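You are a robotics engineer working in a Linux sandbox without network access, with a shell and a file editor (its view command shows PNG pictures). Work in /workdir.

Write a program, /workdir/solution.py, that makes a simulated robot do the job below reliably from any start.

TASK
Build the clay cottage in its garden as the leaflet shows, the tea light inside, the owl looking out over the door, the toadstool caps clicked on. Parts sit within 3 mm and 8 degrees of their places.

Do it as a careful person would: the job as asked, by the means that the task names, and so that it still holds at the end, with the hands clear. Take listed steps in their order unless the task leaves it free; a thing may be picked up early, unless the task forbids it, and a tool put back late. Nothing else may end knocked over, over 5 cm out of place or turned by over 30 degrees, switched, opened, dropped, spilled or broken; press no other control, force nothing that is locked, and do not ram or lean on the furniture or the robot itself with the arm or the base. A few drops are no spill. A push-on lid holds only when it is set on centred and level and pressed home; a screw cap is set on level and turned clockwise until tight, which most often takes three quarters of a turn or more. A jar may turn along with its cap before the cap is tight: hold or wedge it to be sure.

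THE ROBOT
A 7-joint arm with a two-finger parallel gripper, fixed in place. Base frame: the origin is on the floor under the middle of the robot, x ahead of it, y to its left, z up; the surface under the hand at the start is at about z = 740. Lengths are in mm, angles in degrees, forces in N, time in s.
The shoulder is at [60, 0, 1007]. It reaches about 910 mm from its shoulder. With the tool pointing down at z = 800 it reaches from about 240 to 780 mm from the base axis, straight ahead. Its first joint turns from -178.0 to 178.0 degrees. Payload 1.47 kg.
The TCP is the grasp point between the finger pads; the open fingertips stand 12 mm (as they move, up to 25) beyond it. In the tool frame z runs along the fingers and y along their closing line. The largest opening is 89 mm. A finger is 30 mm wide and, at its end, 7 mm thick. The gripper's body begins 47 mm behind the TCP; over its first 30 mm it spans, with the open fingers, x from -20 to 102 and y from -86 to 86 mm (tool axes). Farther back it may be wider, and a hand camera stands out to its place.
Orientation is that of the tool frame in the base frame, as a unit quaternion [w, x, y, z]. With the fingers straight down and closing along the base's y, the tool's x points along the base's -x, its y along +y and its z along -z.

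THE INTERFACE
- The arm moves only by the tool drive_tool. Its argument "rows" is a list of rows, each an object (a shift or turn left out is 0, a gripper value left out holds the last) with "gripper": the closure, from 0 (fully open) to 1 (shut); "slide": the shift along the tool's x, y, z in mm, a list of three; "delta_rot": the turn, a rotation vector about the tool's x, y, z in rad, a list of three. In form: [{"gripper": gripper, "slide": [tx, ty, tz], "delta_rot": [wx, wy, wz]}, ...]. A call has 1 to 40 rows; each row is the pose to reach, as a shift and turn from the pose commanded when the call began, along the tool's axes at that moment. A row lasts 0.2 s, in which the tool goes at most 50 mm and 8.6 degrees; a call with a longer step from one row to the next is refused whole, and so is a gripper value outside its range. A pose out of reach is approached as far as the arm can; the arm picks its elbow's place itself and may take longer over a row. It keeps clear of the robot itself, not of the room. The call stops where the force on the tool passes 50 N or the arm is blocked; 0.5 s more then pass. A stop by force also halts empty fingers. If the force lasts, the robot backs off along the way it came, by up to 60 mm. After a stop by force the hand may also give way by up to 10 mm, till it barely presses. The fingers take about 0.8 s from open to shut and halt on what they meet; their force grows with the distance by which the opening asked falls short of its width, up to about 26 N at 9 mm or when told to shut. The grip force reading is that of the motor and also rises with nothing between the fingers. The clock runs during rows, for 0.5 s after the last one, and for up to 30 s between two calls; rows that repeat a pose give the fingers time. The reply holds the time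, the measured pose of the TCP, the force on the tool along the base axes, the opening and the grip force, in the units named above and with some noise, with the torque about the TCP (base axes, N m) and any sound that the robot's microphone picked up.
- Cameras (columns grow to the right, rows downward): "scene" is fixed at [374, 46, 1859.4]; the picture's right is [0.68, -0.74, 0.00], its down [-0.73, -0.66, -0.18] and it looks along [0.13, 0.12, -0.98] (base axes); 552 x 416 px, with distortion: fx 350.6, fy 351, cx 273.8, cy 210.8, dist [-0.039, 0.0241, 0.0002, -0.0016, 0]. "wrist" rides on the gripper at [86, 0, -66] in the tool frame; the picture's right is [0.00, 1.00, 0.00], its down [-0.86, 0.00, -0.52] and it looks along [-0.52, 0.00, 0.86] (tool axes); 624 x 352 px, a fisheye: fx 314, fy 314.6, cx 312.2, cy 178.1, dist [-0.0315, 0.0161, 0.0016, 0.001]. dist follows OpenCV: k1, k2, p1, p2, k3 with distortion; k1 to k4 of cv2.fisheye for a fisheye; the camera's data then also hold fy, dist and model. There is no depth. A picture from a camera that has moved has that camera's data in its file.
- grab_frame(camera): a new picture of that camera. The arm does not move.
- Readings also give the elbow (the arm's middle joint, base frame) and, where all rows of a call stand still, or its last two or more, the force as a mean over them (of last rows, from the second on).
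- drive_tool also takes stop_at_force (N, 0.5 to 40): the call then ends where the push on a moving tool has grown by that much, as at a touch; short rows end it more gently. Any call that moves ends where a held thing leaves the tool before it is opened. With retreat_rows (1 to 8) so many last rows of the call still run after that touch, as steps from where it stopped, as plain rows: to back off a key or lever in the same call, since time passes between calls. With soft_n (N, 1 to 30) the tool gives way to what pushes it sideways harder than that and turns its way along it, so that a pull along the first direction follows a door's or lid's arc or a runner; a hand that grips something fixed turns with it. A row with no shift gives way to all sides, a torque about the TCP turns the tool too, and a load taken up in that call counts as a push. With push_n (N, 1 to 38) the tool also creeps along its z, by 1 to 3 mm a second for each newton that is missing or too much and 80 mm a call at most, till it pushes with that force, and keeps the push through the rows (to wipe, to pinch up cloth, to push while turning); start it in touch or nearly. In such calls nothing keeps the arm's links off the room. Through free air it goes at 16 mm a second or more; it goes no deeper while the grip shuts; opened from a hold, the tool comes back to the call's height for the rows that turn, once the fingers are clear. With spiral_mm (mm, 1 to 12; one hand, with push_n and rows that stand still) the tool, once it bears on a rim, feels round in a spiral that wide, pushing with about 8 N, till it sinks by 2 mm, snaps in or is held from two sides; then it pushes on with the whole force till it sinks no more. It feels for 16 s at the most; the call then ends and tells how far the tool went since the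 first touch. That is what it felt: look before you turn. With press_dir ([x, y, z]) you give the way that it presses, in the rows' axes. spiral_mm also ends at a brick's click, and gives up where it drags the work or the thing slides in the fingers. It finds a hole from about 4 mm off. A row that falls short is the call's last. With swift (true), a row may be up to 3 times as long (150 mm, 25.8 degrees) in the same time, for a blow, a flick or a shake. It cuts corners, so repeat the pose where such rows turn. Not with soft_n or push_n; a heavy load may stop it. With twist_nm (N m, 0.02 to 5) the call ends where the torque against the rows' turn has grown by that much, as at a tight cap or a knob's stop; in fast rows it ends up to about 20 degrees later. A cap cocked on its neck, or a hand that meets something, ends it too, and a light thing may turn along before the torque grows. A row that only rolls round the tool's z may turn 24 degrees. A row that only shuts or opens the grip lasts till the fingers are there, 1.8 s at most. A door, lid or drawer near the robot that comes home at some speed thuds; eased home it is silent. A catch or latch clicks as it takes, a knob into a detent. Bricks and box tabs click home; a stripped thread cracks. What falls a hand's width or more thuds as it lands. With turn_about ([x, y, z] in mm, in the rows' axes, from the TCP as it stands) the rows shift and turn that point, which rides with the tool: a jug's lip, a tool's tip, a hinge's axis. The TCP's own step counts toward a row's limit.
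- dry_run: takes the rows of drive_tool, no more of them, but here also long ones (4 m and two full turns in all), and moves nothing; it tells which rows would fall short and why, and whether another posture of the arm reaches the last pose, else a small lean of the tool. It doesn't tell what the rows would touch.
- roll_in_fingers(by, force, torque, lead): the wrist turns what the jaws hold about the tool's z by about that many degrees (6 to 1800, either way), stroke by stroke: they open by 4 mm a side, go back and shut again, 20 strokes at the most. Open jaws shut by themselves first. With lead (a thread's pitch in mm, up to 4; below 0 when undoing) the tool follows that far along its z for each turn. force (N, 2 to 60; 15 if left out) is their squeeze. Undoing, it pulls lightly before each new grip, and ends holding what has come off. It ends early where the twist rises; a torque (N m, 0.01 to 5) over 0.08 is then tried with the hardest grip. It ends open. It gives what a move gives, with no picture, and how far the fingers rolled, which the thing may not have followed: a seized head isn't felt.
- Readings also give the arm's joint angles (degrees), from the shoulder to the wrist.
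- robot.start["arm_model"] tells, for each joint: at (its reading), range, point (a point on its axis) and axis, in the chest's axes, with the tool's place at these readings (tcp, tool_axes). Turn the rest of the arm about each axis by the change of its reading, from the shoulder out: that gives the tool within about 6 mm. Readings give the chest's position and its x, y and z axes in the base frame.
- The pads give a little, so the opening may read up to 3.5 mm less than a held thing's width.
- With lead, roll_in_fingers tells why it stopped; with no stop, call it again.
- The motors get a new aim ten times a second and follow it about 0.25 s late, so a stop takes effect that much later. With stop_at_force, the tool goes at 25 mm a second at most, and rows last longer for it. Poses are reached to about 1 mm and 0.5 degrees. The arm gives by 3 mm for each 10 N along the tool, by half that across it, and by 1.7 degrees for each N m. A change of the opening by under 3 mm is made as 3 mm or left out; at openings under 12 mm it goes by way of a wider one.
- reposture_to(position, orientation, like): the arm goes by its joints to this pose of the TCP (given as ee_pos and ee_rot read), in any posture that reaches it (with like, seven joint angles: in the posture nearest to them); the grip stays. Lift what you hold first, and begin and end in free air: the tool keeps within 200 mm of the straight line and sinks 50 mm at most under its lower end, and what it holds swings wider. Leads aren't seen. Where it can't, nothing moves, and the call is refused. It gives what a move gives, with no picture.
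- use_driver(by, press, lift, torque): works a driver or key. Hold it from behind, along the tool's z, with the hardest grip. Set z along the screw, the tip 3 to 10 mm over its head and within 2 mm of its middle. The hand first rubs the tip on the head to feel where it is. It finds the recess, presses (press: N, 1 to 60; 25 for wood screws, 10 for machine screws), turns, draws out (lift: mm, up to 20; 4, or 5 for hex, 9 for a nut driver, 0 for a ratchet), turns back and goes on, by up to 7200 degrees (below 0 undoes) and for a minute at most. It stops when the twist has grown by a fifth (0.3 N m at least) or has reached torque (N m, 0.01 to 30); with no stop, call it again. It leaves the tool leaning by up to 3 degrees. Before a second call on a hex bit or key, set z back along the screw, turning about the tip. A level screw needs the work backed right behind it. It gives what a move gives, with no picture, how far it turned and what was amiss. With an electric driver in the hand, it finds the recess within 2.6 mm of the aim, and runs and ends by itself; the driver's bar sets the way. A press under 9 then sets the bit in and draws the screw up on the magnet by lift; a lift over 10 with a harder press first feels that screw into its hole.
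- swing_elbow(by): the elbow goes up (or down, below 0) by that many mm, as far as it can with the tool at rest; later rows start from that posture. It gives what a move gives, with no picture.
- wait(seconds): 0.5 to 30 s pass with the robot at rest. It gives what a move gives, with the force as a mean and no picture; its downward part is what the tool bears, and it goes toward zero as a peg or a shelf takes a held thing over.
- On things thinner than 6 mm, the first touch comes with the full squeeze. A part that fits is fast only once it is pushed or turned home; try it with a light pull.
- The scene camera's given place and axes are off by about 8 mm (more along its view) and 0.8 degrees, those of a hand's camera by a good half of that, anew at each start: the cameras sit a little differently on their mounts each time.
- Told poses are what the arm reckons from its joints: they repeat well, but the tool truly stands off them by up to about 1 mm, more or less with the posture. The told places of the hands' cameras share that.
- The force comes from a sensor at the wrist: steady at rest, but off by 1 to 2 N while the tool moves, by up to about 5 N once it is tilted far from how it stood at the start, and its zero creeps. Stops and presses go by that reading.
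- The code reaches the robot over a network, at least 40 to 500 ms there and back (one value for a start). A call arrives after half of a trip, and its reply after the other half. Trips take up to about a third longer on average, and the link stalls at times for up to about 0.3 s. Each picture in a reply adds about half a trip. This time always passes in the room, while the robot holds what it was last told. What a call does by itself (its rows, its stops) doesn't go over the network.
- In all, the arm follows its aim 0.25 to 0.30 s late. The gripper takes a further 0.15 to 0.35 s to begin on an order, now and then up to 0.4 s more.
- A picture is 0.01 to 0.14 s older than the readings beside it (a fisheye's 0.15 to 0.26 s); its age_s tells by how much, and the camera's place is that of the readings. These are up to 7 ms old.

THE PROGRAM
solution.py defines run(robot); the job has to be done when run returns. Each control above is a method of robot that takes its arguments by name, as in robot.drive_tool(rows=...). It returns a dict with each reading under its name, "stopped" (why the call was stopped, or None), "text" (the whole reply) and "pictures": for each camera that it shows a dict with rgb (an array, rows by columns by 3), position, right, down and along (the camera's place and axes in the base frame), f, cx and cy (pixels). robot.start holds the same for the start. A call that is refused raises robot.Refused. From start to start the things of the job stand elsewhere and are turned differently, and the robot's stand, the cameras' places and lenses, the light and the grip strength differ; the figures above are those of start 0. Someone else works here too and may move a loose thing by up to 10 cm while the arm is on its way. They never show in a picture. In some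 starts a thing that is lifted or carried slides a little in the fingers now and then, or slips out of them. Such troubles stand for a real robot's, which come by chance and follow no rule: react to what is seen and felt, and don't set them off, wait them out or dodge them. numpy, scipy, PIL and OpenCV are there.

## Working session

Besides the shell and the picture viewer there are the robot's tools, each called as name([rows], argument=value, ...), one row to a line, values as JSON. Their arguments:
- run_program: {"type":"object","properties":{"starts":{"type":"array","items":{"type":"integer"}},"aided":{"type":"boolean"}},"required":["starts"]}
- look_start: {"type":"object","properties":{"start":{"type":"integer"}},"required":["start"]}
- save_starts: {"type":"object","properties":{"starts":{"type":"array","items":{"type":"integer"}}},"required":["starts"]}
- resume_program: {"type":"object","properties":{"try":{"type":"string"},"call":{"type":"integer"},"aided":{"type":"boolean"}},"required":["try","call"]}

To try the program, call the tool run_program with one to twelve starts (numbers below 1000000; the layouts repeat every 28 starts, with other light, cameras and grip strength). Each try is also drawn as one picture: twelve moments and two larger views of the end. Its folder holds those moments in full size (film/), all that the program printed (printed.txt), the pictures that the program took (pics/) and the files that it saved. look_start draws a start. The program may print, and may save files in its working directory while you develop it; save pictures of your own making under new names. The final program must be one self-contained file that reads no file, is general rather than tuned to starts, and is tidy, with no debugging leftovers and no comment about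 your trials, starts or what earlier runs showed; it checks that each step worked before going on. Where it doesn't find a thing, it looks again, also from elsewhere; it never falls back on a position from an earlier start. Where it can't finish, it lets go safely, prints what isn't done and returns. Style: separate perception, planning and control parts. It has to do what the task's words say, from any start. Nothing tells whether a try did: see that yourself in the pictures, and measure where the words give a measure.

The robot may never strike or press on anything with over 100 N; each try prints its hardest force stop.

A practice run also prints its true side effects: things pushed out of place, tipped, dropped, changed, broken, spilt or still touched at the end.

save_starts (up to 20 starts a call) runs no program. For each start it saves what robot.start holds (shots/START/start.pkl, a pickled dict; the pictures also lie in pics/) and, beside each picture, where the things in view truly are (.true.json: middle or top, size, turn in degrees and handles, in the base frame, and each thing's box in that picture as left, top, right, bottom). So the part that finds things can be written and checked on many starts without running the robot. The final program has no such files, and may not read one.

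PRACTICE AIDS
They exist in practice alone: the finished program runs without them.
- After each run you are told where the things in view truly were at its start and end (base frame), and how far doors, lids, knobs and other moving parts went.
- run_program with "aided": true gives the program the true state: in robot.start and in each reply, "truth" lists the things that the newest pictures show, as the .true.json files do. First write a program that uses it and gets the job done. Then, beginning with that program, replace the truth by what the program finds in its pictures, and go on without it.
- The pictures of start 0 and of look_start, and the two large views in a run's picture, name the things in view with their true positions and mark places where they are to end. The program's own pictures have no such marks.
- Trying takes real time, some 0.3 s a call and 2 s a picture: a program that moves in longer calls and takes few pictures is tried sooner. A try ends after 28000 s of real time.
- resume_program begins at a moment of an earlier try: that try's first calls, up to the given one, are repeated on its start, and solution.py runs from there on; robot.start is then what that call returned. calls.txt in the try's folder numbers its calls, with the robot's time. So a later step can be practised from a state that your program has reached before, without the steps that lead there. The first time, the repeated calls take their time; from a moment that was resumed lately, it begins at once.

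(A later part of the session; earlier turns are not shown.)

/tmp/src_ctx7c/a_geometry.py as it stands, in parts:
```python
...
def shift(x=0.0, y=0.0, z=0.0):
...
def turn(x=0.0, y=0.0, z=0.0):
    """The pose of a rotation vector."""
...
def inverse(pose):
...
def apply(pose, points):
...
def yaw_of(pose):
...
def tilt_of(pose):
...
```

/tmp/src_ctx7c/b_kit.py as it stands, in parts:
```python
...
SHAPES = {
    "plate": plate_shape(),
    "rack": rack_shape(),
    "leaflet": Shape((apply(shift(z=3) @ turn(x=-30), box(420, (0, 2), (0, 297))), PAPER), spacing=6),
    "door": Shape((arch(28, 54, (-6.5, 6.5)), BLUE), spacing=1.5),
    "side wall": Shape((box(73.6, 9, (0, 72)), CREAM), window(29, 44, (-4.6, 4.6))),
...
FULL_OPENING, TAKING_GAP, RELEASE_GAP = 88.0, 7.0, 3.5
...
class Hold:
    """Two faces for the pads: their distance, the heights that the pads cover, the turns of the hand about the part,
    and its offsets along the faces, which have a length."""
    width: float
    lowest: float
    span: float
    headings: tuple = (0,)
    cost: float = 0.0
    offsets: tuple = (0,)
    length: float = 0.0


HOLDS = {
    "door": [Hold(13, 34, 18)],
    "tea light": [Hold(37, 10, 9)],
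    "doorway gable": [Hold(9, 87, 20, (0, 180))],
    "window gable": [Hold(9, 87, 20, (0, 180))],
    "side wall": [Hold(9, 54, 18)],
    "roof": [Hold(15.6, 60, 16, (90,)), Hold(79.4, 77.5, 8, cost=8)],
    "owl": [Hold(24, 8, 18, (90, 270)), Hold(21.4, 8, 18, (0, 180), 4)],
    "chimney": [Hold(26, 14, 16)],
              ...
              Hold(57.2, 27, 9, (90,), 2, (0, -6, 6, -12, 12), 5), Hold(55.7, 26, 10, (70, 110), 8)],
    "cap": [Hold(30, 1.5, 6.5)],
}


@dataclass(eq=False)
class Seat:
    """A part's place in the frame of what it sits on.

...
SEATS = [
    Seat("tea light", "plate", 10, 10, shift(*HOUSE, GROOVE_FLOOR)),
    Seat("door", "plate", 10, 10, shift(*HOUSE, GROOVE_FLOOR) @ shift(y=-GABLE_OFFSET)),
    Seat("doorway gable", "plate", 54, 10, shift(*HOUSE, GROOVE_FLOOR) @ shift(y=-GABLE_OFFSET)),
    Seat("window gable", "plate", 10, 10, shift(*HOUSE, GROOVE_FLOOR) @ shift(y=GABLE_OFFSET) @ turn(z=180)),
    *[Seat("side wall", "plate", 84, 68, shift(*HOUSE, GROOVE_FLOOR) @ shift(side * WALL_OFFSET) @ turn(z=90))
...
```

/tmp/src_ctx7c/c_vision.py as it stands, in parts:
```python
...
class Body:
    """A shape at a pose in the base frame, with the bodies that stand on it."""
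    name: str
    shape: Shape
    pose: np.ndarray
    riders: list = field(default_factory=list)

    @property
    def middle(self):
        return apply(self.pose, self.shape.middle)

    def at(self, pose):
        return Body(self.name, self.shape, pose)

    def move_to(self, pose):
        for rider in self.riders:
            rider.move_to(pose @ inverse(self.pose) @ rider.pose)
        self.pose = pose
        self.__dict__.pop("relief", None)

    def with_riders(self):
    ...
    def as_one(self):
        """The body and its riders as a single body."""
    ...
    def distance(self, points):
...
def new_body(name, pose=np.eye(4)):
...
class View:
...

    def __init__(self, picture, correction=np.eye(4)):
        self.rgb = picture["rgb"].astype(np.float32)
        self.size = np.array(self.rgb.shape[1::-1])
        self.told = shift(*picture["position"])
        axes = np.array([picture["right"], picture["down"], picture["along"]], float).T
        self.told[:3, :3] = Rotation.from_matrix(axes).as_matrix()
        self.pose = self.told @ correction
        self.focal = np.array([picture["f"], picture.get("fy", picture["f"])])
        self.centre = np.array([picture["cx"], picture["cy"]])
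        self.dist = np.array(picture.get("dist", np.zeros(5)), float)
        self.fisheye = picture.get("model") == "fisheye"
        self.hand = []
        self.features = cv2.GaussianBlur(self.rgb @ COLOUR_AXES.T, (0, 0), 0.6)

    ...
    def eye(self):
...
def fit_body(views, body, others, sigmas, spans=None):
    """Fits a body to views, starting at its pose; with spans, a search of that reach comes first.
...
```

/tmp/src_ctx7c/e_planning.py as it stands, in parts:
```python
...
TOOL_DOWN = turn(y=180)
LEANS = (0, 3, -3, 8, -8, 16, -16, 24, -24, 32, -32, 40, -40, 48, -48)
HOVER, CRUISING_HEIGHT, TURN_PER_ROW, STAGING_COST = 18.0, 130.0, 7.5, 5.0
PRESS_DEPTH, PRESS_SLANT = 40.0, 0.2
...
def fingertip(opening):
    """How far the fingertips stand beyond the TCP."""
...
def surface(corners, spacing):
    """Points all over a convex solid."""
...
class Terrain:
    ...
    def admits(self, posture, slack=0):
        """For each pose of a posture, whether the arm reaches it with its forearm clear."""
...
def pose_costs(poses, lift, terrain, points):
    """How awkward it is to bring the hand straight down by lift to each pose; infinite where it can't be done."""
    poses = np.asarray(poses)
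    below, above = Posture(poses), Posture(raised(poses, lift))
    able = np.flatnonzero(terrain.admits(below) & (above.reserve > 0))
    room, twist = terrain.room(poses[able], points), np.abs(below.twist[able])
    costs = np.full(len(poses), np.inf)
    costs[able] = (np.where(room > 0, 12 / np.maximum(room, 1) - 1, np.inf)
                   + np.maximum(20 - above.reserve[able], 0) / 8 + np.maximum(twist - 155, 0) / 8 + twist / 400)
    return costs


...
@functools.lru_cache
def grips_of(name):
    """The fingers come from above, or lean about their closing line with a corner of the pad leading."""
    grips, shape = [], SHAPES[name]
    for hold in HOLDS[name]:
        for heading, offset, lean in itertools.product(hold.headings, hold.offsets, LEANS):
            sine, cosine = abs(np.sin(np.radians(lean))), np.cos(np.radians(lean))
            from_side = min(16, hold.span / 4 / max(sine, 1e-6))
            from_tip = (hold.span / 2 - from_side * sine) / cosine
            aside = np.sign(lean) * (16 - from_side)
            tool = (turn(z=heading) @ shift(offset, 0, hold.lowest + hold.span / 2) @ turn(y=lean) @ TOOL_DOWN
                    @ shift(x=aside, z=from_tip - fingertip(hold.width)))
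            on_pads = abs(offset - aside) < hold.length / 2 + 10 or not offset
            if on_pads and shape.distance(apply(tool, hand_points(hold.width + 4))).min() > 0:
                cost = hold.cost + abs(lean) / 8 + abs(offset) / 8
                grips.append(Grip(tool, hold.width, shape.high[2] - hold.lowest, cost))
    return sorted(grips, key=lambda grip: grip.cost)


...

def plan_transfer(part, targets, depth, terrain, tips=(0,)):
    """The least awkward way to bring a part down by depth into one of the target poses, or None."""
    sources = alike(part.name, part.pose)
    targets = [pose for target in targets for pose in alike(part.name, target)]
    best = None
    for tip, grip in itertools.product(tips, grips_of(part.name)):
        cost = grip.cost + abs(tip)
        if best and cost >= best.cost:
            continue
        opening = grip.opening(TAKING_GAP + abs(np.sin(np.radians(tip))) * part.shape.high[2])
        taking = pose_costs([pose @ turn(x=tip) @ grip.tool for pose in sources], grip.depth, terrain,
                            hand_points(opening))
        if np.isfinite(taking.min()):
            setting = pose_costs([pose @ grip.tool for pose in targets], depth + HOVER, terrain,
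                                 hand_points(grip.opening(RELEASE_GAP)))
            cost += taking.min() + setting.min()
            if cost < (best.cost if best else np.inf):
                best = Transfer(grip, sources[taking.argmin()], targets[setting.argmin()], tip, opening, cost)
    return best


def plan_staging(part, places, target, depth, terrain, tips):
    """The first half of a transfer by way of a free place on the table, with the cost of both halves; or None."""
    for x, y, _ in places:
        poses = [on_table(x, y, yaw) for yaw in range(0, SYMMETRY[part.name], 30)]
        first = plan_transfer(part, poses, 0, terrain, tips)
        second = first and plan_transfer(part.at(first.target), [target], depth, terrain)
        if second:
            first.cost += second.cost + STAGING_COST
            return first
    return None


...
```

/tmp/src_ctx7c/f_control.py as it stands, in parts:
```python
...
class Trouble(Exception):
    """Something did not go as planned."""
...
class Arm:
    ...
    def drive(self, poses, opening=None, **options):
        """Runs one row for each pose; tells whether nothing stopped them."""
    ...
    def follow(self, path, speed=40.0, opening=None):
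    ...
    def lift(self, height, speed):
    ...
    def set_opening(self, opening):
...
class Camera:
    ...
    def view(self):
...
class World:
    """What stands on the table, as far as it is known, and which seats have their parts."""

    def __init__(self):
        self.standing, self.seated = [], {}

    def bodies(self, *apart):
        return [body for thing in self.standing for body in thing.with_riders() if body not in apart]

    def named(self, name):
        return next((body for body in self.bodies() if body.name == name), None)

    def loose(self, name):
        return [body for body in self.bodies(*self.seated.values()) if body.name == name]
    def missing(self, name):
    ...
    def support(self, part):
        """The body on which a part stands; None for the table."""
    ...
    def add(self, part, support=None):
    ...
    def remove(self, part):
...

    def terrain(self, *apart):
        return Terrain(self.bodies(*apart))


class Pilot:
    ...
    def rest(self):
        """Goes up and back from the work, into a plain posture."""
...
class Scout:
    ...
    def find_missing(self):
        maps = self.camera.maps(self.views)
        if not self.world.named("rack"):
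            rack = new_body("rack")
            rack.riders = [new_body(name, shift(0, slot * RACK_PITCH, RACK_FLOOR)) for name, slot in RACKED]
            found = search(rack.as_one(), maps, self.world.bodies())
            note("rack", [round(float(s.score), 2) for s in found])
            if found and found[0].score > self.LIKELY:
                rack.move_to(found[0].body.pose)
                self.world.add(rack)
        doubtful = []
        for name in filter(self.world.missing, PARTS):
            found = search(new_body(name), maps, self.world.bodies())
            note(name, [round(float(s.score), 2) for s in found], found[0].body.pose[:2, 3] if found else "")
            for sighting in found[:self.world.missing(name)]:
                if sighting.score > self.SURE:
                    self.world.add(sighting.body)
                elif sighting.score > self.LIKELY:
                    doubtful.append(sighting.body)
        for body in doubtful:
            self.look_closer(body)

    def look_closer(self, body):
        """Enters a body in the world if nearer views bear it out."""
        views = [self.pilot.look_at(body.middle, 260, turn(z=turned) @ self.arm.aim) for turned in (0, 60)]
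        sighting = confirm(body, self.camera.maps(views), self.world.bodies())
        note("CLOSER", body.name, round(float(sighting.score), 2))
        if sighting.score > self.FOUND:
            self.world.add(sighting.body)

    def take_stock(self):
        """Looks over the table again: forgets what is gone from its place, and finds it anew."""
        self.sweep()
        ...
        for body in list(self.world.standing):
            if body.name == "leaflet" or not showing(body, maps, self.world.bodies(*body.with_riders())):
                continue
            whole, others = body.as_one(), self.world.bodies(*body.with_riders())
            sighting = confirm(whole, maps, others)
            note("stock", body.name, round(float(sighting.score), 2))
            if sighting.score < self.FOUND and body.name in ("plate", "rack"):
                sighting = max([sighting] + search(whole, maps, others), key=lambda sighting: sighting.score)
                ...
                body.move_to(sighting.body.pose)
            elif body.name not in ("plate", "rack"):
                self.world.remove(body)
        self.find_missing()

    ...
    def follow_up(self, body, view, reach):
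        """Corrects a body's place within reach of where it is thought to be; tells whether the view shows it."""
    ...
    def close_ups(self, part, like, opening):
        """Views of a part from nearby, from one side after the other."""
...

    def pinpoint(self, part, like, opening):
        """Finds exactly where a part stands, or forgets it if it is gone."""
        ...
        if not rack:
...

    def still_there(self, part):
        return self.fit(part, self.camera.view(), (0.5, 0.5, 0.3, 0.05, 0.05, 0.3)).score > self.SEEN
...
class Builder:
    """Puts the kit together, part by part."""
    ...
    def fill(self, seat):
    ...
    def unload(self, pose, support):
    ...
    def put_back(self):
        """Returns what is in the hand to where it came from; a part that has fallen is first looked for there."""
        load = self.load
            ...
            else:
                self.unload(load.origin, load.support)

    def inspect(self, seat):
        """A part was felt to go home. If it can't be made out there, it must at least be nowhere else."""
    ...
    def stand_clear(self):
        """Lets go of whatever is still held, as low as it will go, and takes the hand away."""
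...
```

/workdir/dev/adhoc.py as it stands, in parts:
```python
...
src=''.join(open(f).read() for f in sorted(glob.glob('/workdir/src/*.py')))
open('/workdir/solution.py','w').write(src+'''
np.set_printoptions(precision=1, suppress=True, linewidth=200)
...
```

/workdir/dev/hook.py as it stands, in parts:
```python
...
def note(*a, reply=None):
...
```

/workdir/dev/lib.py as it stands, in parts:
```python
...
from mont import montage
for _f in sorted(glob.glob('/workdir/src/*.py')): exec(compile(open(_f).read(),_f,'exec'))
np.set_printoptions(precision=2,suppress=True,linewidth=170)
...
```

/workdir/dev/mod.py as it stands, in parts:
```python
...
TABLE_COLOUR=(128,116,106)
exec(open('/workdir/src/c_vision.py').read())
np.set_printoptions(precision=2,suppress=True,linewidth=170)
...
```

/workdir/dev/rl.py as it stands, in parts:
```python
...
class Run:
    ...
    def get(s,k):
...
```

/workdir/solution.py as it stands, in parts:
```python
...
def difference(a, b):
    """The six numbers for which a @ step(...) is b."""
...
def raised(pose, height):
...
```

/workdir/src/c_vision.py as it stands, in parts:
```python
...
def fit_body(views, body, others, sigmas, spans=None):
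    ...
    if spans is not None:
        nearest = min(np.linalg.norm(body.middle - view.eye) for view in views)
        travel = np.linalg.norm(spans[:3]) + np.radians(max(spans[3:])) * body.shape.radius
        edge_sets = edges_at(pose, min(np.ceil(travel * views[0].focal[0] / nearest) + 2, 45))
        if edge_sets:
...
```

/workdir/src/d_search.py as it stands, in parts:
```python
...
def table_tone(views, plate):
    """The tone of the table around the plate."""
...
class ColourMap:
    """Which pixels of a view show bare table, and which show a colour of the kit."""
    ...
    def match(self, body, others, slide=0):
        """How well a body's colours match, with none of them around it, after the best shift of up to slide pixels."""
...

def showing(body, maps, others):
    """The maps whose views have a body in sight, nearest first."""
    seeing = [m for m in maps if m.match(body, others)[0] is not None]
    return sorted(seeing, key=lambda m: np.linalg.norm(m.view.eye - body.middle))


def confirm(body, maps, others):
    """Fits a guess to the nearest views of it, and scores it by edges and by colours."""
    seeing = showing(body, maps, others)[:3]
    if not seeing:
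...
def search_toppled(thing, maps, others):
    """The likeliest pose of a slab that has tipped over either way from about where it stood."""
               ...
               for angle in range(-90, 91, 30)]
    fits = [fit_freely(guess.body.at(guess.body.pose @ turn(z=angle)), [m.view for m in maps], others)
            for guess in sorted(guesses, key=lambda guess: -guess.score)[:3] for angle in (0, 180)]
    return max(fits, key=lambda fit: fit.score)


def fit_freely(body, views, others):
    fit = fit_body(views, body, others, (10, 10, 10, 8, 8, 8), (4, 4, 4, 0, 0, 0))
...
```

```bash
cd /workdir && cp -r src /tmp/src_ctx8a && python3 - <<'E'
import re
def sub(f,a,b):
    s=open(f).read(); assert s.count(a)==1,(f,a,s.count(a)); open(f,'w').write(s.replace(a,b))
K,V,S,P,C=['src/'+n for n in ('b_kit.py','c_vision.py','d_search.py','e_planning.py','f_control.py')]
sub(K,'''    """Two faces for the pads: their distance, the heights that the pads cover, the turns of the hand about the part,
    and its offsets along the faces, which have a length."""''','''    """Two faces for the pads: their distance, the heights that the pads cover, the turns of the hand about the part,
    and its offsets along the faces, which have a length. All this counts in the part's frame, or in others on it."""''')
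sub(K,'''    length: float = 0.0

''','''    length: float = 0.0
    frames: tuple = (np.eye(4),)


def edge_hold(width, thickness, *places):
    """A hold across the rim of a slab that lies on either face; a place is x and z on the face, and a slant."""
    frames = [turn(z=side) @ shift(x, -thickness / 2, z) @ turn(x=-90) @ turn(z=slant)
              for side in (0, 180) for x, z, slant in places]
    return Hold(width, 1.5, thickness - 1.5, (90, 270), frames=frames)

''')
sub(K,'''    "cap": [Hold(30, 1.5, 6.5)],
}
''','''    "cap": [Hold(30, 1.5, 6.5)],
}

# For slabs that have fallen over. A gable is too wide for the fingers, except from one side to the far slope.
EDGE_HOLDS = {"door": [edge_hold(28, 13, (0, 32, 0))], "side wall": [edge_hold(73.6, 9, (0, 50, 0))]}
EDGE_HOLDS["doorway gable"] = EDGE_HOLDS["window gable"] = [edge_hold(76, 9, (-19, 87.6, -25.7), (19, 87.6, 25.7))]
''')
sub(V,'''    def at(self, pose):
        return Body(self.name''','''    @property
    def toppled(self):
        return tilt_of(self.pose) > 2

    def at(self, pose):
        return Body(self.name''')
sub(P,'''HOVER, CRUISING''','''MOST_LEAN, HOVER, CRUISING''')
sub(P,'''STAGING_COST = 18.0,''','''STAGING_COST = 53.0, 18.0,''')
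sub(P,'''    able = np.flatnonzero(terrain.admits(below) & (above.reserve > 0))
''','''    steep = poses[:, 2, 2] < -np.cos(np.radians(MOST_LEAN))
    able = np.flatnonzero(steep & terrain.admits(below) & (above.reserve > 0))
''')
sub(P,'''def grips_of(name):''','''def grips_of(name, by_edges):''')
sub(P,'''    for hold in HOLDS[name]:
        for heading, offset, lean in itertools.product(hold.headings, hold.offsets, LEANS):''','''    for hold in HOLDS[name] + (EDGE_HOLDS[name] if by_edges else []):
        for frame, heading, offset, lean in itertools.product(hold.frames, hold.headings, hold.offsets, LEANS):''')
sub(P,'''            tool = (turn(z=heading) @ shift(offset, 0, hold.lowest + hold.span / 2) @ turn(y=lean) @ TOOL_DOWN
                    @ shift(x=aside, z=from_tip - fingertip(hold.width)))''','''            tool = (frame @ turn(z=heading) @ shift(offset, 0, hold.lowest + hold.span / 2) @ turn(y=lean) @ TOOL_DOWN
                    @ shift(x=aside, z=from_tip - fingertip(hold.width)))''')
sub(P,'''shape.high[2] - hold.lowest, cost))''','''shape.high[2] - frame[2, 3] - hold.lowest, cost))''')
sub(P,'''def plan_transfer(part, targets, depth, terrain, tips=(0,)):''','''def plan_transfer(part, targets, depth, terrain, tips=(0,), by_edges=False):''')
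sub(P,'''grips_of(part.name)):''','''grips_of(part.name, by_edges)):''')
sub(P,'''        opening = grip.opening(TAKING_GAP + abs(np.sin(np.radians(tip))) * part.shape.high[2])
''','''        aslant = abs(np.sin(np.radians(tip))) * part.shape.high[2] + abs((part.pose @ grip.tool)[2, 1]) * grip.depth
        opening = grip.opening(TAKING_GAP + aslant)
''')
sub(P,'''first = plan_transfer(part, poses, 0, terrain, tips)''','''first = plan_transfer(part, poses, 0, terrain, tips, part.toppled)''')
E
cat > dev/t_edge.py <<'E'
exec(open('/workdir/dev/rl.py').read())
for n in ('door','side wall','window gable'):
    sh=SHAPES[n]; pts=surface(sh.solids[0][0],0.5)
    for g in grips_of(n,True):
        if g.width<20: continue
        p=apply(inverse(g.tool),pts); k=(abs(p[:,0])<16)&(p[:,2]<fingertip(g.width))
        print(n,g.width,'tilt upright',round(180-tilt_of(g.tool)),'z',g.tool[:3,2].round(2),'cam up',g.tool[2,0].round(2),'y',p[k,1].min().round(1),p[k,1].max().round(1)) if g.tool[1,2]<0 and 180-tilt_of(g.tool)<95 and g.tool[2,0]>0 and g.tool[0,3]<1 else 0
E
python3 dev/t_edge.py
```

```text
door 28 tilt upright 90 z [ 0. -1. -0.] cam up 1.0 y -14.0 14.0
door 28 tilt upright 93 z [-0.   -1.    0.05] cam up 1.0 y -14.0 14.0
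door 28 tilt upright 87 z [ 0.   -1.   -0.05] cam up 1.0 y -14.0 14.0
door 28 tilt upright 82 z [ 0.   -0.99 -0.14] cam up 0.99 y -14.0 14.0
door 28 tilt upright 74 z [ 0.   -0.96 -0.28] cam up 0.96 y -14.0 14.0
door 28 tilt upright 66 z [ 0.   -0.91 -0.41] cam up 0.91 y -14.0 14.0
door 28 tilt upright 58 z [ 0.   -0.85 -0.53] cam up 0.85 y -14.0 14.0
door 28 tilt upright 50 z [ 0.   -0.77 -0.64] cam up 0.77 y -14.0 14.0
door 28 tilt upright 42 z [ 0.   -0.67 -0.74] cam up 0.67 y -14.0 14.0
side wall 73.6 tilt upright 90 z [ 0. -1. -0.] cam up 1.0 y -36.8 36.8
side wall 73.6 tilt upright 93 z [-0.   -1.    0.05] cam up 1.0 y -36.8 36.8
side wall 73.6 tilt upright 87 z [ 0.   -1.   -0.05] cam up 1.0 y -36.8 36.8
side wall 73.6 tilt upright 82 z [ 0.   -0.99 -0.14] cam up 0.99 y -36.8 36.8
side wall 73.6 tilt upright 74 z [ 0.   -0.96 -0.28] cam up 0.96 y -36.8 36.8
side wall 73.6 tilt upright 66 z [ 0.   -0.91 -0.41] cam up 0.91 y -36.8 36.8
side wall 73.6 tilt upright 58 z [ 0.   -0.85 -0.53] cam up 0.85 y -36.8 36.8
side wall 73.6 tilt upright 50 z [ 0.   -0.77 -0.64] cam up 0.77 y -36.8 36.8
side wall 73.6 tilt upright 42 z [ 0.   -0.67 -0.74] cam up 0.67 y -36.8 36.8
window gable 76 tilt upright 61 z [ 0.23 -0.85 -0.48] cam up 0.76 y -39.1 39.3
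window gable 76 tilt upright 55 z [ 0.28 -0.77 -0.58] cam up 0.69 y -38.3 38.2
window gable 76 tilt upright 48 z [ 0.32 -0.67 -0.67] cam up 0.6 y -37.7 37.8
```

```bash
cd /workdir && cat > /tmp/ed.py <<'E'
def sub(f,a,b):
    s=open(f).read(); assert s.count(a)==1,(f,a,s.count(a)); open(f,'w').write(s.replace(a,b))
K,V,S,P,C=['/workdir/src/'+n for n in ('b_kit.py','c_vision.py','d_search.py','e_planning.py','f_control.py')]
E
cp /tmp/ed.py dev/ed.py; python3 - <<'E'
exec(open('/workdir/dev/ed.py').read())
sub(C,'''    """What stands on the table, as far as it is known, and which seats have their parts."""

    def __init__(self):
        self.standing, self.seated = [], {}
''','''    """What stands on the table, as far as it is known, which seats have their parts, and where parts were lost."""

    def __init__(self):
        self.standing, self.seated, self.lost = [], {}, []
''')
sub(C,'''    def terrain(self, *apart):''','''    def lose(self, part):
        self.remove(part)
        self.lost.append(part)

    def terrain(self, *apart):''')
sub(C,'''        doubtful = []
''','''        self.world.lost = [part for part in self.world.lost if self.world.missing(part.name)]
        for part in self.world.lost:
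            if part.name in EDGE_HOLDS and self.world.missing(part.name):
                self.look_for_toppled(part, maps)
        doubtful = []
''')
sub(C,'''    def look_closer(self, body):''','''    def look_for_toppled(self, lost, maps):
        """Enters a slab in the world if it shows about where it was lost, however it has come to rest."""
        nearest = sorted(maps, key=lambda m: np.linalg.norm(m.view.eye - lost.middle))[:4]
        fit = search_toppled(lost, nearest, self.world.bodies())
        part = lost.at(fit.pose)
        note("TOPPLED", lost.name, round(fit.score, 2), part.middle, round(tilt_of(part.pose)))
        if fit.score > self.LIKELY and self.measure(part):
            self.world.add(part)

    def measure(self, part):
        """Corrects all of a part's pose by close views; tells whether they show it."""
        fit = fit_freely(part, list(self.close_ups(part, TOOL_DOWN, 0)), self.world.bodies(part))
        note("measure", part.name, round(fit.score, 2), difference(part.pose, fit.pose))
        part.move_to(fit.pose)
        return fit.score > self.FOUND

    def look_closer(self, body):''')
sub(C,'''            elif body.name not in ("plate", "rack"):
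                self.world.remove(body)''','''            elif body.name not in ("plate", "rack"):
                self.world.lose(body)''')
sub(C,'''            if body.name == "leaflet" or not showing(body, maps, self.world.bodies(*body.with_riders())):
                continue
            whole, others = body.as_one(), self.world.bodies(*body.with_riders())
''','''            whole, others = body.as_one(), self.world.bodies(*body.with_riders())
            if body.name == "leaflet" or body.toppled or not showing(body, maps, others):
                continue
''')
s=open(C).read(); a=s.index('    def pinpoint('); b=s.index('    def still_there(')
open(C,'w').write(s[:a]+'''    def shows_standing(self, part, view):
        """Corrects the place of a part on the table, or along its slot; tells whether the view shows it."""
        rack = self.world.support(part)
        if not rack:
            return self.follow_up(part, view, 6)
        if not self.follow_up(rack, view, 5):
            return False
        fit = self.fit(part, view, (3, 0.2, 0.02, 0.02, 0.02, 0.05), (8, 0, 0, 0, 0, 0))
        if fit.score > self.SEEN:
            part.move_to(fit.pose)
        return fit.score > self.SEEN

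    def pinpoint(self, part, like, opening):
        """Finds exactly where a part is, or gives it up as lost."""
        rack = self.world.support(part)
        views = self.close_ups(part, turn(z=40) @ like if rack else like, opening)
        if not (self.measure(part) if part.toppled else any(self.shows_standing(part, view) for view in views)):
            self.world.lose(part)
            raise Trouble(f"the {part.name} is not where it was")

'''+s[b:])
sub(C,'''        """Returns what is in the hand to where it came from; a part that has fallen is first looked for there."""''','''        """Returns what is in the hand to where it came from, or notes that it was lost under the hand."""''')
sub(C,'''                self.unload(load.origin, load.support)

''','''                pose = self.arm.pose @ self.pilot.held.pose
                self.unload(raised(pose, load.origin[2, 3] - pose[2, 3]), None)
                self.world.lose(load.part)

''')
E
cat > dev/restore.py <<'E'
"""python3 dev/restore.py RUN CALL body.py : solution.py = dev build whose Builder starts from the logged state at CALL.
body.py defines job(builder)."""
exec(open('/workdir/dev/rl.py').read())
R=Run(sys.argv[1]); call=int(sys.argv[2])
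f=[f for f in R.fits if R.views[f['view']]['call']<=call and len(f['others'])>3][-1]
bodies=f['others']+[(f['name'],f['fit'])]
corr=R.views[f['view']]['correction']
plate=Body('plate',SHAPES['plate'],[P for n,P in bodies if n=='plate'][0])
tab=table_tone([R.view(i) for i in range(10)],plate)
state=dict(bodies=[(n,P.round(5).tolist()) for n,P in bodies],corr=corr.tolist(),table=tab.tolist(),last=f['name'])
src=''.join(open(f).read() for f in sorted(glob.glob('/workdir/src/*.py')))
open('/workdir/solution.py','w').write(src+'\n_S='+repr(state)+'''
class _Start(dict): pass
def run(robot):
    if "wrist" not in robot.start.get("pictures", {}):
        st = dict(robot.start); st["pictures"] = robot._r.grab_frame(camera="wrist")["pictures"]; robot.start = st
    if "ee_pos" not in robot.start or "joint angles" not in robot.start:
        st = dict(robot._r.wait(seconds=0.5)); st["pictures"] = robot.start["pictures"]; robot.start = st
    b = Builder(robot); w = b.world
    b.camera.correction, b.camera.table = np.array(_S["corr"]), np.array(_S["table"], np.float32)
    B = [new_body(n, np.array(P)) for n, P in _S["bodies"]]
    b.last = B[-1]
    for x in B:
        if x.name in ("plate", "rack", "leaflet"): w.add(x)
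    B = [x for x in B if x not in w.standing]
    for seat in SEATS:
        host = w.named(seat.host)
        for x in B:
            if host and x.name == seat.name and seat not in w.seated and np.linalg.norm((host.pose @ seat.pose - x.pose)[:3, 3]) < 5:
                w.add(x, host); w.seated[seat] = x; B.remove(x); b.done.append(seat)
    for x in B: w.add(x, w.named("rack") if x.name in EDGE_HOLDS and abs(x.pose[2, 3] - 746) < 2 else None)
    try: job(b)
    except Trouble as t: print("JOB TROUBLE", t)
    o = robot.grab_frame(camera="wrist")
'''+open(sys.argv[3]).read()+open('/workdir/dev/hook.py').read())
E
cat > /tmp/j1.py <<'E'
def job(b):
    b.world.lose(b.last)
    b.arm.set_opening(0); b.pilot.rest(); b.scout.take_stock()
    b.fill([s for s in SEATS if s not in b.done][0])
    b.stand_clear()
E
python3 dev/restore.py 031_start163 88 /tmp/j1.py
```

```text
(no output)
```

resume_program(try="031_start163", call=88, aided=true)

```text
start 163: the program ran to its end; ended at 1627 s after 609 calls; force stops 0; side effects: ct front gable on the floor; ct back gable is still touched; picture: runs/033_start163/film.png
truly, at the start (base frame, mm): garden plate middle [435.0, 104.0, 780.0], turned 177.0 degrees; electric tea light middle [637.0, 26.0, 758.0], turned -120.0 degrees; cottage door middle [373.0, 315.0, 773.0], turned -100.0 degrees; doorway gable middle [529.0, 289.0, 802.0], turned -100.0 degrees; cottage side wall middle [424.0, 306.0, 782.0], turned -100.0 degrees; window gable middle [581.0, 280.0, 802.0], turned -100.0 degrees; cottage side wall middle [476.0, 298.0, 782.0], turned -100.0 degrees; cottage roof middle [644.0, -292.0, 783.0], turned -133.0 degrees; chimney middle [396.0, -51.0, 759.0], turned 6.0 degrees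; chimney pot middle [510.0, -145.0, 748.0], turned -108.0 degrees; little owl middle [339.0, -49.0, 759.0], turned -125.0 degrees; large fir tier middle [405.0, 471.0, 750.0], turned 15.0 degrees; medium fir tier middle [654.0, 412.0, 750.0], turned 167.0 degrees; small fir tier middle [495.0, 494.0, 757.0], turned 122.0 degrees; picket fence middle [374.0, -260.0, 759.0], turned -78.0 degrees; picket fence middle [471.0, -290.0, 759.0], turned 15.0 degrees
truly, at the end (base frame, mm): garden plate middle [436.0, 104.0, 780.0], turned 177.0 degrees; electric tea light middle [477.0, 78.0, 762.0], turned -65.0 degrees; cottage door middle [479.0, 121.0, 771.0], turned 178.0 degrees; doorway gable middle [341.0, 1033.0, 7.0], turned 128.0 degrees; cottage side wall middle [424.0, 306.0, 782.0], turned -99.0 degrees; window gable middle [477.0, 118.0, 854.0], turned 178.0 degrees; cottage side wall middle [476.0, 298.0, 782.0], turned -99.0 degrees; cottage roof middle [644.0, -292.0, 783.0], turned -133.0 degrees; chimney middle [396.0, -51.0, 759.0], turned 6.0 degrees; chimney pot middle [510.0, -145.0, 748.0], turned -108.0 degrees; little owl middle [339.0, -49.0, 759.0], turned -125.0 degrees; large fir tier middle [405.0, 471.0, 750.0], turned 15.0 degrees; medium fir tier middle [654.0, 412.0, 750.0], turned 167.0 degrees; small fir tier middle [495.0, 494.0, 757.0], turned 122.0 degrees; picket fence middle [374.0, -260.0, 759.0], turned -78.0 degrees; picket fence middle [471.0, -290.0, 759.0], turned 15.0 degrees
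doorway gable: it is not to be seen
doorway gable: it does not go in
doorway gable: it is not to be seen
doorway gable: it does not go in
doorway gable: it does not go in
doorway gable: it does not go in
JOB TROUBLE the doorway gable could not be put in its place
```

```bash
cd /workdir && grep -v "lower\|probe\|stock" runs/033_start163/notes.txt | cut -c1-170 | head -50
```

```text
[5] heard thud, thud, thud, thud
[24] TOPPLED doorway gable 0.7 [580.01 280.17 802.51] 0
[34] measure doorway gable 0.27 [ 0.27  0.52 -2.31  0.99 -0.41 -0.17]
[34] doorway gable [0.26, 0.19, 0.18, 0.18, 0.16, 0.1] [747.79 311.58]
[34] TROUBLE it is not to be seen
[57] TOPPLED doorway gable 0.61 [580.07 280.08 802.18] 0
[67] measure doorway gable 0.48 [ 0.16 -0.03  0.12  0.25 -0.1   0.04]
[67] chimney [0.65, 0.4, 0.3, 0.27, 0.25, 0.25] [395.67 -50.39]
[67] == doorway gable 3.2 w 9 lean 0 tip 0  [3.2]
[70]   fit doorway gable [-0.2   0.32 -0.   -0.   -0.    0.35] 0.63 131
[73]   fit doorway gable [-0.01  0.2   0.01 -0.    0.   -0.16] 0.82 120
[75] gripped 8.8 9 [ 0.47 -0.14 -0.38  0.06 -0.14 -0.06]
[80]   fit plate [ 0.37 -0.51 -0.09 -0.    0.    0.  ] 0.96 638
[158] TROUBLE it does not go in
[189] TOPPLED doorway gable 0.51 [579.37 281.14 801.37] 1
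[199] measure doorway gable 0.23 [-0.05  1.64 -1.21  1.74  1.04  0.33]
[199] TOPPLED doorway gable 0.58 [579.54 280.84 801.4 ] 0
[209] measure doorway gable 0.27 [0.09 1.03 0.32 2.03 1.2  0.16]
[209] doorway gable [0.23, 0.21, 0.19, 0.19, 0.1, 0.08] [762.13 -64.03]
[209] TROUBLE it is not to be seen
[232] TOPPLED doorway gable 0.57 [576.44 282.26 801.81] 2
[242] measure doorway gable 0.42 [-2.15 -0.95 -0.28 -0.48  1.34 -0.74]
[242] TOPPLED doorway gable 0.6 [579.68 280.33 802.19] 0
[252] measure doorway gable 0.72 [-0.14  1.42 -0.39  0.49  0.1  -1.12]
[252] == doorway gable 3.2 w 9 lean 0 tip 0  [3.2]
[255]   fit doorway gable [ 0.33  0.1   0.    0.   -0.    2.23] 0.56 104
[258]   fit doorway gable [ 0.03 -0.16  0.02  0.    0.   -0.03] 0.65 60
[260] gripped 8.8 9 [-0.09 -0.6  -0.49  0.04 -0.19  0.25]
[265]   fit plate [-0.14 -0.14 -0.1  -0.    0.   -0.04] 0.94 637
[343] TROUBLE it does not go in
[374] TOPPLED doorway gable 0.63 [580.51 280.65 802.28] 0
[384] measure doorway gable 0.52 [ 0.14  0.21 -0.39  0.22 -0.22  0.13]
[384] == doorway gable 3.2 w 9 lean 0 tip 0  [3.2]
[387]   fit doorway gable [-0.08 -0.1   0.    0.   -0.   -0.65] 0.7 64
[390]   fit doorway gable [-0.    0.27  0.   -0.01 -0.   -0.01] 1.0 9
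[392] gripped 9.2 9 [ 0.54  0.32 -0.1  -0.13 -0.13 -0.21]
[397]   fit plate [-0.51 -0.42 -0.08 -0.    0.   -0.03] 0.93 641
[475] TROUBLE it does not go in
[506] TOPPLED doorway gable 0.66 [580.12 280.6  802.44] 0
[516] measure doorway gable 0.58 [ 0.5   0.06 -0.7  -0.24 -0.34 -0.16]
[516] == doorway gable 3.2 w 9 lean 0 tip 0  [3.2]
[519]   fit doorway gable [-0.27 -0.63  0.    0.    0.   -0.31] 0.62 24
[522]   fit doorway gable [ 0.01  0.15  0.   -0.    0.   -0.02] 0.79 14
[524] gripped 9.2 9 [-0.39  0.26  0.14  0.   -0.02 -0.2 ]
[529]   fit plate [-0.05 -0.22 -0.06 -0.    0.   -0.02] 0.95 631
[607] TROUBLE it does not go in
[608] cpu 96 s
```

View /workdir/runs/033_start163/film.png

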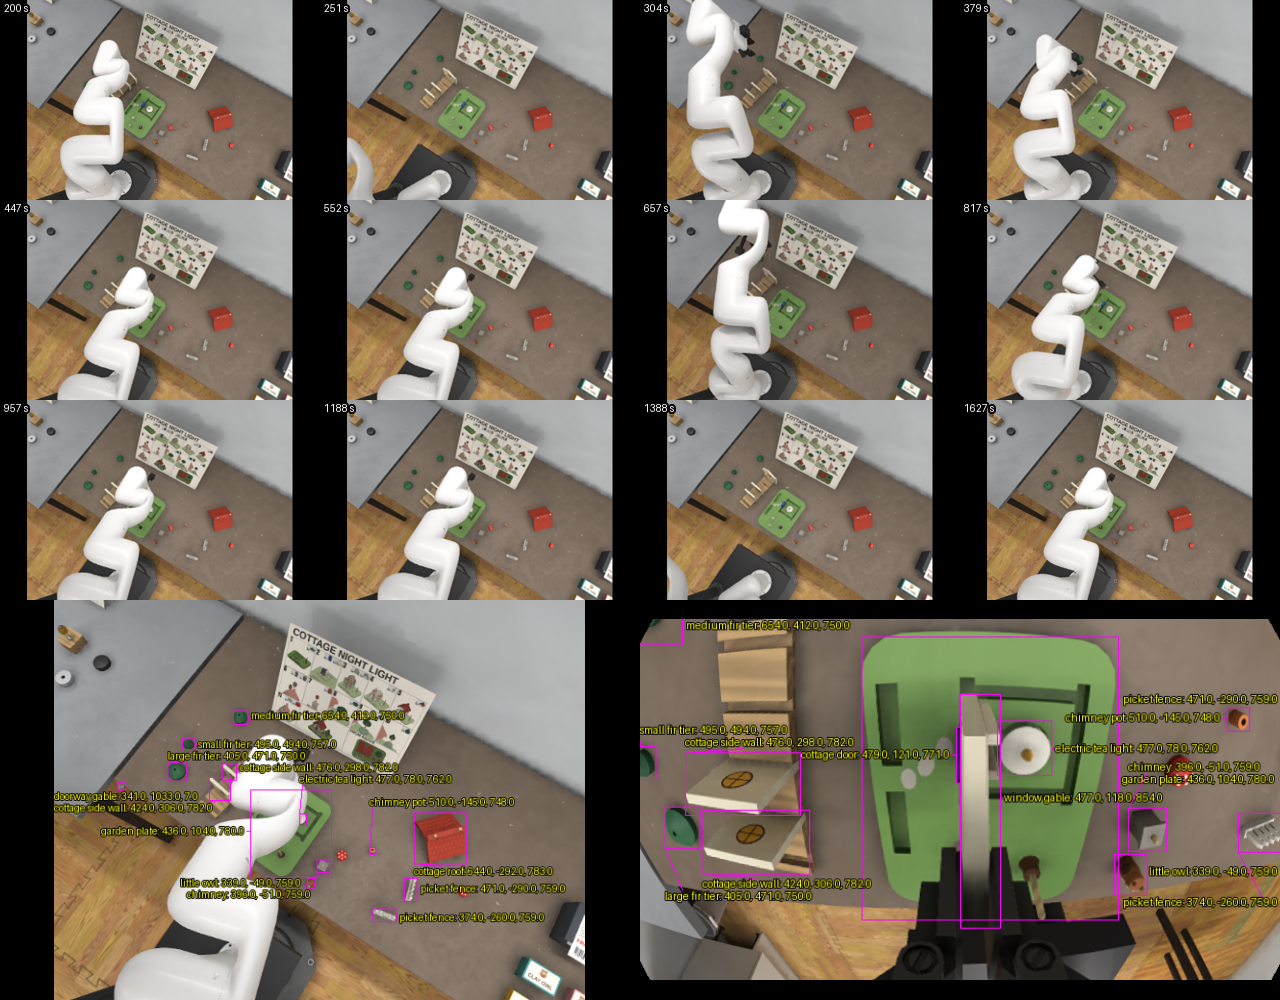

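```bash
cd /workdir && python3 - <<'E'
exec(open('/workdir/dev/rl.py').read())
R=Run('033_start163')
for m in R.moves[:6]: print(m[0],m[1],m[3]['time_s'],m[3]['ee_pos'],m[3]['opening'],m[3]['force'],m[3].get('heard'),m[3]['stopped'])
print([(t['name'],t['centre'],t.get('tilt')) for t in R.views[0]['truth'] if 'gable' in t['name']])
E
sed -n '84,93p' runs/033_start163/calls.txt
```

```text
1 drive_tool 210.7 [527.0, 288.7, 981.9] 8.8 [0.1, -0.1, -0.9] None None
2 drive_tool 213.1 [526.3, 288.6, 1109.7] 8.8 [0.1, -0.7, -1.2] None None
3 reposture_to 214.5 [400.2, 210.3, 1109.7] 8.8 [0.3, -0.2, -1.3] None None
4 drive_tool 216.2 [399.8, 210.4, 1130.0] 8.8 [0.1, -0.5, -1.3] None None
5 drive_tool 220.6 [60.3, 590.0, 1130.3] 88.4 [0.2, -0.3, 0.3] thud, thud, thud, thud None
7 drive_tool 224.0 [355.0, 510.4, 1130.1] 88.4 [0.0, -0.6, -0.2] None None
[('doorway gable', [341.0, 1033.0, 7.0], 90), ('window gable', [581.0, 280.0, 802.0], 0)]
84 199.8 s grab_frame
85 203.3 s drive_tool
86 204.9 s drive_tool
87 207.3 s drive_tool
88 209.5 s drive_tool
89 209.6 s grab_frame
90 210.7 s drive_tool
91 213.1 s drive_tool
92 214.5 s reposture_to
93 216.2 s drive_tool
```

```bash
cd /workdir && python3 - <<'E'
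exec(open('/workdir/dev/ed.py').read())
sub(S,'''    return max(fits, key=lambda fit: fit.score)


def fit_freely''','''    return max(fits, key=lambda fit: fit.score * (not intrudes(thing.at(fit.pose), others)))


def intrudes(body, others):
    """Whether a body takes up much of the room of another one."""
    core = apply(body.pose, body.shape.middle + 0.6 * (body.shape.points[::8] - body.shape.middle))
    return any(np.mean(other.distance(core) < 0) > 0.3 for other in others)


def fit_freely''')
sub(C,'''        self.world.lost = [part for part in self.world.lost if self.world.missing(part.name)]
        for part in self.world.lost:
            if part.name in EDGE_HOLDS and self.world.missing(part.name):
                self.look_for_toppled(part, maps)
''','''        self.world.lost = [part for part in self.world.lost if part.name in EDGE_HOLDS
                           and self.world.missing(part.name) and not self.finds_toppled(part, maps)]
''')
s=open(C).read(); a=s.index('    def look_for_toppled('); b=s.index('    def measure(')
open(C,'w').write(s[:a]+'''    def finds_toppled(self, lost, maps):
        """Enters a slab in the world if it shows about where it was lost, however it has come to rest."""
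        nearest = sorted(maps, key=lambda m: np.linalg.norm(m.view.eye - lost.middle))[:4]
        fit = search_toppled(lost, nearest, self.world.bodies())
        part = lost.at(fit.pose)
        note("TOPPLED", lost.name, round(fit.score, 2), part.middle, round(tilt_of(part.pose)))
        found = fit.score > self.LIKELY and not intrudes(part, self.world.bodies()) and self.measure(part)
        if found:
            self.world.add(part)
        return found

'''+s[b:])
E
cat > dev/j_drop.py <<'E'
def job(b):
    part=b.last; arm=b.arm
    assert arm.opening>5, 'not held'
    P=part.pose
    way=P[:3,:3]@np.array(OFFSET)
    arm.follow([raised(arm.aim,OFFSET[2])],6.0)
    about=P@shift(z=12+OFFSET[2]+40)
    arm.follow([shift(way[0],way[1],0)@about@turn(x=TIP)@inverse(about)@arm.aim],6.0)
    arm.drive([arm.aim]*3,80); arm.lift(80,20.)
    o=b.camera.robot.grab_frame(camera="wrist"); print([(t['name'],t['centre'],t.get('tilt')) for t in o['truth'] if 'gable' in t['name'] or 'wall' in t['name'] or 'door' in t['name']])
    b.world.lose(part)
    b.pilot.rest(); b.scout.take_stock()
    for s in [s for s in SEATS if s not in b.done][:COUNT]: b.fill(s)
    b.stand_clear()
E
(echo "OFFSET=(0,3,10);TIP=-10;COUNT=2"; cat dev/j_drop.py) > /tmp/j1.py; python3 dev/restore.py 031_start163 87 /tmp/j1.py
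```

```text
(no output)
```

resume_program(try="031_start163", call=87, aided=true)

```text
start 163: the program ran to its end; ended at 666 s after 175 calls; force stops 0; side effects: none; picture: runs/034_start163/film.png
truly, at the start (base frame, mm): garden plate middle [435.0, 104.0, 780.0], turned 177.0 degrees; electric tea light middle [637.0, 26.0, 758.0], turned -120.0 degrees; cottage door middle [373.0, 315.0, 773.0], turned -100.0 degrees; doorway gable middle [529.0, 289.0, 802.0], turned -100.0 degrees; cottage side wall middle [424.0, 306.0, 782.0], turned -100.0 degrees; window gable middle [581.0, 280.0, 802.0], turned -100.0 degrees; cottage side wall middle [476.0, 298.0, 782.0], turned -100.0 degrees; cottage roof middle [644.0, -292.0, 783.0], turned -133.0 degrees; chimney middle [396.0, -51.0, 759.0], turned 6.0 degrees; chimney pot middle [510.0, -145.0, 748.0], turned -108.0 degrees; little owl middle [339.0, -49.0, 759.0], turned -125.0 degrees; large fir tier middle [405.0, 471.0, 750.0], turned 15.0 degrees; medium fir tier middle [654.0, 412.0, 750.0], turned 167.0 degrees; small fir tier middle [495.0, 494.0, 757.0], turned 122.0 degrees; picket fence middle [374.0, -260.0, 759.0], turned -78.0 degrees; picket fence middle [471.0, -290.0, 759.0], turned 15.0 degrees
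truly, at the end (base frame, mm): garden plate middle [435.0, 104.0, 780.0], turned 177.0 degrees; electric tea light middle [476.0, 78.0, 762.0], turned -65.0 degrees; cottage door middle [478.0, 120.0, 771.0], turned 178.0 degrees; doorway gable middle [536.0, 288.0, 802.0], turned -100.0 degrees; cottage side wall middle [424.0, 306.0, 782.0], turned -100.0 degrees; window gable middle [587.0, 279.0, 802.0], turned -100.0 degrees; cottage side wall middle [476.0, 298.0, 782.0], turned -100.0 degrees; cottage roof middle [644.0, -292.0, 783.0], turned -133.0 degrees; chimney middle [396.0, -51.0, 759.0], turned 6.0 degrees; chimney pot middle [510.0, -145.0, 748.0], turned -108.0 degrees; little owl middle [339.0, -49.0, 759.0], turned -125.0 degrees; large fir tier middle [405.0, 471.0, 750.0], turned 15.0 degrees; medium fir tier middle [654.0, 412.0, 750.0], turned 167.0 degrees; small fir tier middle [495.0, 494.0, 757.0], turned 122.0 degrees; picket fence middle [374.0, -260.0, 759.0], turned -78.0 degrees; picket fence middle [471.0, -290.0, 759.0], turned 15.0 degrees
[('cottage door', [478.0, 120.0, 771.0], 0), ('doorway gable', [536.0, 288.0, 802.0], 8), ('cottage side wall', [424.0, 306.0, 782.0], 0), ('window gable', [587.0, 279.0, 802.0], 8), ('cottage side wall', [476.0, 298.0, 782.0], 0)]
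doorway gable: it is not to be seen
doorway gable: it is not to be seen
doorway gable: there is no way to grip it
doorway gable: it is not to be seen
doorway gable: it is not to be seen
doorway gable: there is no way to grip it
JOB TROUBLE the doorway gable could not be put in its place
```

```bash
cd /workdir && grep -v "lower\|probe\|stock" runs/034_start163/notes.txt | cut -c1-170 | head -50
```

```text
[28] TOPPLED doorway gable 0.24 [565.62 283.42 812.97] 43
[28] doorway gable [0.38, 0.25, 0.23, 0.2, 0.19, 0.16] [589.25 282.93]
[33] CLOSER doorway gable 0.4
[33] TROUBLE it is not to be seen
[56] TOPPLED doorway gable 0.23 [564.46 281.22 812.08] 45
[56] doorway gable [0.4, 0.22, 0.22, 0.21, 0.12] [587.7  283.22]
[61] CLOSER doorway gable 0.4
[61] TROUBLE it is not to be seen
[84] TOPPLED doorway gable 0.27 [566.97 282.54 811.93] 48
[84] doorway gable [0.4, 0.25, 0.22, 0.21, 0.2, 0.19] [589.35 273.4 ]
[89] CLOSER doorway gable 0.49
[89] TROUBLE there is no way to grip it
[112] TOPPLED doorway gable 0.24 [564.25 280.05 811.19] 42
[112] TOPPLED doorway gable 0.25 [543.79 289.14 781.01] 117
[112] doorway gable [0.39, 0.25, 0.23, 0.22, 0.17, 0.16] [588.81 278.33]
[117] CLOSER doorway gable 0.47
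[117] TROUBLE it is not to be seen
[140] TOPPLED doorway gable 0.25 [569.68 283.06 812.77] 35
[140] TOPPLED doorway gable 0.2 [548.33 285.45 811.76] 88
[140] doorway gable [0.39, 0.21, 0.2, 0.19, 0.11] [587.9  283.25]
[145] CLOSER doorway gable 0.39
[145] TROUBLE it is not to be seen
[168] TOPPLED doorway gable 0.25 [567.43 284.01 812.45] 47
[168] TOPPLED doorway gable 0.24 [544.68 288.96 794.43] 106
[168] doorway gable [0.41, 0.24, 0.2, 0.19, 0.17] [589.84 273.  ]
[173] CLOSER doorway gable 0.49
[173] TROUBLE there is no way to grip it
[174] cpu 142 s
```

```bash
cd /workdir && python3 - <<'E'
exec(open('/workdir/dev/ed.py').read())
sub(S,'''    fits = [fit_freely(guess.body.at(guess.body.pose @ turn(z=angle)), [m.view for m in maps], others)
            for guess in sorted(guesses, key=lambda guess: -guess.score)[:3] for angle in (0, 180)]
    return max(fits, key=lambda fit: fit.score * (not intrudes(thing.at(fit.pose), others)))
''','''    views = [colour_map.view for colour_map in maps]
    fits = [fit_freely(guess.body.at(guess.body.pose @ turn(z=angle)), views, others)
            for guess in sorted(guesses, key=lambda guess: -guess.score)[:3] for angle in (0, 180)]
    return max(fits + [fit_in_slot(thing, views, others)],
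               key=lambda fit: fit.score * (not intrudes(thing.at(fit.pose), others)))


def fit_in_slot(body, views, others):
    """A slab in the rack has the play to slide along its slot, and to lean either way."""
    upright = shift(*body.pose[:3, 3]) @ turn(z=yaw_of(body.pose))
    return max((fit_body(views, body.at(upright @ turn(x=angle)), others, (10, 1, 0.5, 3, 0.3, 1), (16, 0, 0, 0, 0, 0))
                for angle in (0, -7, 7)), key=lambda fit: fit.score)
''')
E
cat > dev/t_fall2.py <<'E'
exec(open('/workdir/dev/rl.py').read())
R0=Run('031_start163'); f=[f for f in R0.fits if R0.views[f['view']]['call']<=87][-1]
R=Run('034_start163')
lost=Body(f['name'],SHAPES[f['name']],f['pose']); others=[Body(n,SHAPES[n],P) for n,P in f['others']]
plate=[o for o in others if o.name=='plate'][0]; tab=table_tone([R0.view(i) for i in range(10)],plate)
for lo,hi in ((8,28),(34,56),(62,84)):
    views=[R.view(i) for i,v in enumerate(R.views) if lo<=v['call']<=hi and 'correction' in v]
    maps=[ColourMap(v,tab) for v in views]; O=[o.at(o.pose) for o in others]
    for o in O:
        if o.name in('side wall','window gable'):
            near=sorted(maps,key=lambda m:np.linalg.norm(m.view.eye-o.middle))[:4]; t=time.time()
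            fit=fit_in_slot(o,[m.view for m in near],[x for x in O if x is not o]); print(o.name,round(fit.score,2),fit.count,difference(o.pose,fit.pose),round(time.time()-t,1)); o.move_to(fit.pose)
    near=sorted(maps,key=lambda m:np.linalg.norm(m.view.eye-lost.middle))[:4]
    fit=search_toppled(lost,near,O); print('LOST',round(fit.score,2),fit.count,difference(lost.pose,fit.pose))
E
python3 dev/t_fall2.py
```

```text
side wall 0.89 704 [-0.54  0.32  0.23  0.17  0.04  0.06] 0.2
side wall 0.81 549 [-0.53  0.12  0.19  0.08  0.    0.12] 0.2
window gable 0.67 1066 [-0.29 -0.45  0.51 -7.37  0.04  0.03] 0.3
LOST 0.81 834 [-0.87 -0.92  1.1  -7.41  0.09  0.01]
side wall 0.92 394 [-0.49 -0.06 -0.1  -0.19  0.01 -0.03] 0.2
side wall 0.86 386 [-0.51 -0.48  0.05 -0.43 -0.02  0.04] 0.2
window gable 0.7 966 [-0.23 -0.4   0.5  -7.32 -0.    0.04] 0.3
LOST 0.74 1252 [-0.72 -0.94  0.46 -7.44  0.08 -0.01]
side wall 0.85 580 [-0.64  0.01  0.15 -0.03  0.01  0.  ] 0.2
side wall 0.84 483 [-0.5   0.16  0.13  0.1   0.   -0.  ] 0.2
window gable 0.66 1276 [-0.51 -0.67  0.58 -7.49  0.09  0.04] 0.3
LOST 0.72 1138 [-1.23 -0.86  0.64 -7.35  0.38  0.03]
```

```bash
cd /workdir && python3 - <<'E'
exec(open('/workdir/dev/ed.py').read())
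sub(S,'''def showing(body, maps, others):
    """The maps whose views have a body in sight, nearest first."""
    seeing = [m for m in maps if m.match(body, others)[0] is not None]
    return sorted(seeing, key=lambda m: np.linalg.norm(m.view.eye - body.middle))
''','''def nearest(body, maps, count):
    return sorted(maps, key=lambda m: np.linalg.norm(m.view.eye - body.middle))[:count]


def showing(body, maps, others):
    """The nearest few of the maps whose views have a body in sight."""
    return nearest(body, [m for m in maps if m.match(body, others)[0] is not None], 3)
''')
sub(S,'''    seeing = showing(body, maps, others)[:3]''','''    seeing = showing(body, maps, others)''')
sub(V,'''        nearest = min(np.linalg.norm(body.middle - view.eye) for view in views)''','''        distance = min(np.linalg.norm(body.middle - view.eye) for view in views)''')
sub(V,'''views[0].focal[0] / nearest)''','''views[0].focal[0] / distance)''')
sub(C,'''        nearest = sorted(maps, key=lambda m: np.linalg.norm(m.view.eye - lost.middle))[:4]
        fit = search_toppled(lost, nearest, self.world.bodies())''','''        fit = search_toppled(lost, nearest(lost, maps, 4), self.world.bodies())''')
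sub(C,'''                self.world.lose(body)
        self.find_missing()
''','''                self.world.lose(body)
        for part in self.world.bodies():
            if self.world.support(part) and self.world.support(part).name == "rack":
                self.check_racked(part, maps)
        self.find_missing()

    def check_racked(self, part, maps):
        """A slab that falls may leave its neighbours leaning, or knock them out of the rack."""
        fit = fit_in_slot(part, [m.view for m in nearest(part, maps, 4)], self.world.bodies(part))
        note("racked", part.name, round(fit.score, 2), difference(part.pose, fit.pose))
        if fit.score < self.SEEN:
            self.world.lose(part)
        elif part.at(fit.pose).toppled:
            part.move_to(fit.pose)
''')
E
(echo "OFFSET=(0,3,10);TIP=-10;COUNT=2"; cat dev/j_drop.py) > /tmp/j1.py; python3 dev/restore.py 031_start163 87 /tmp/j1.py
```

```text
(no output)
```

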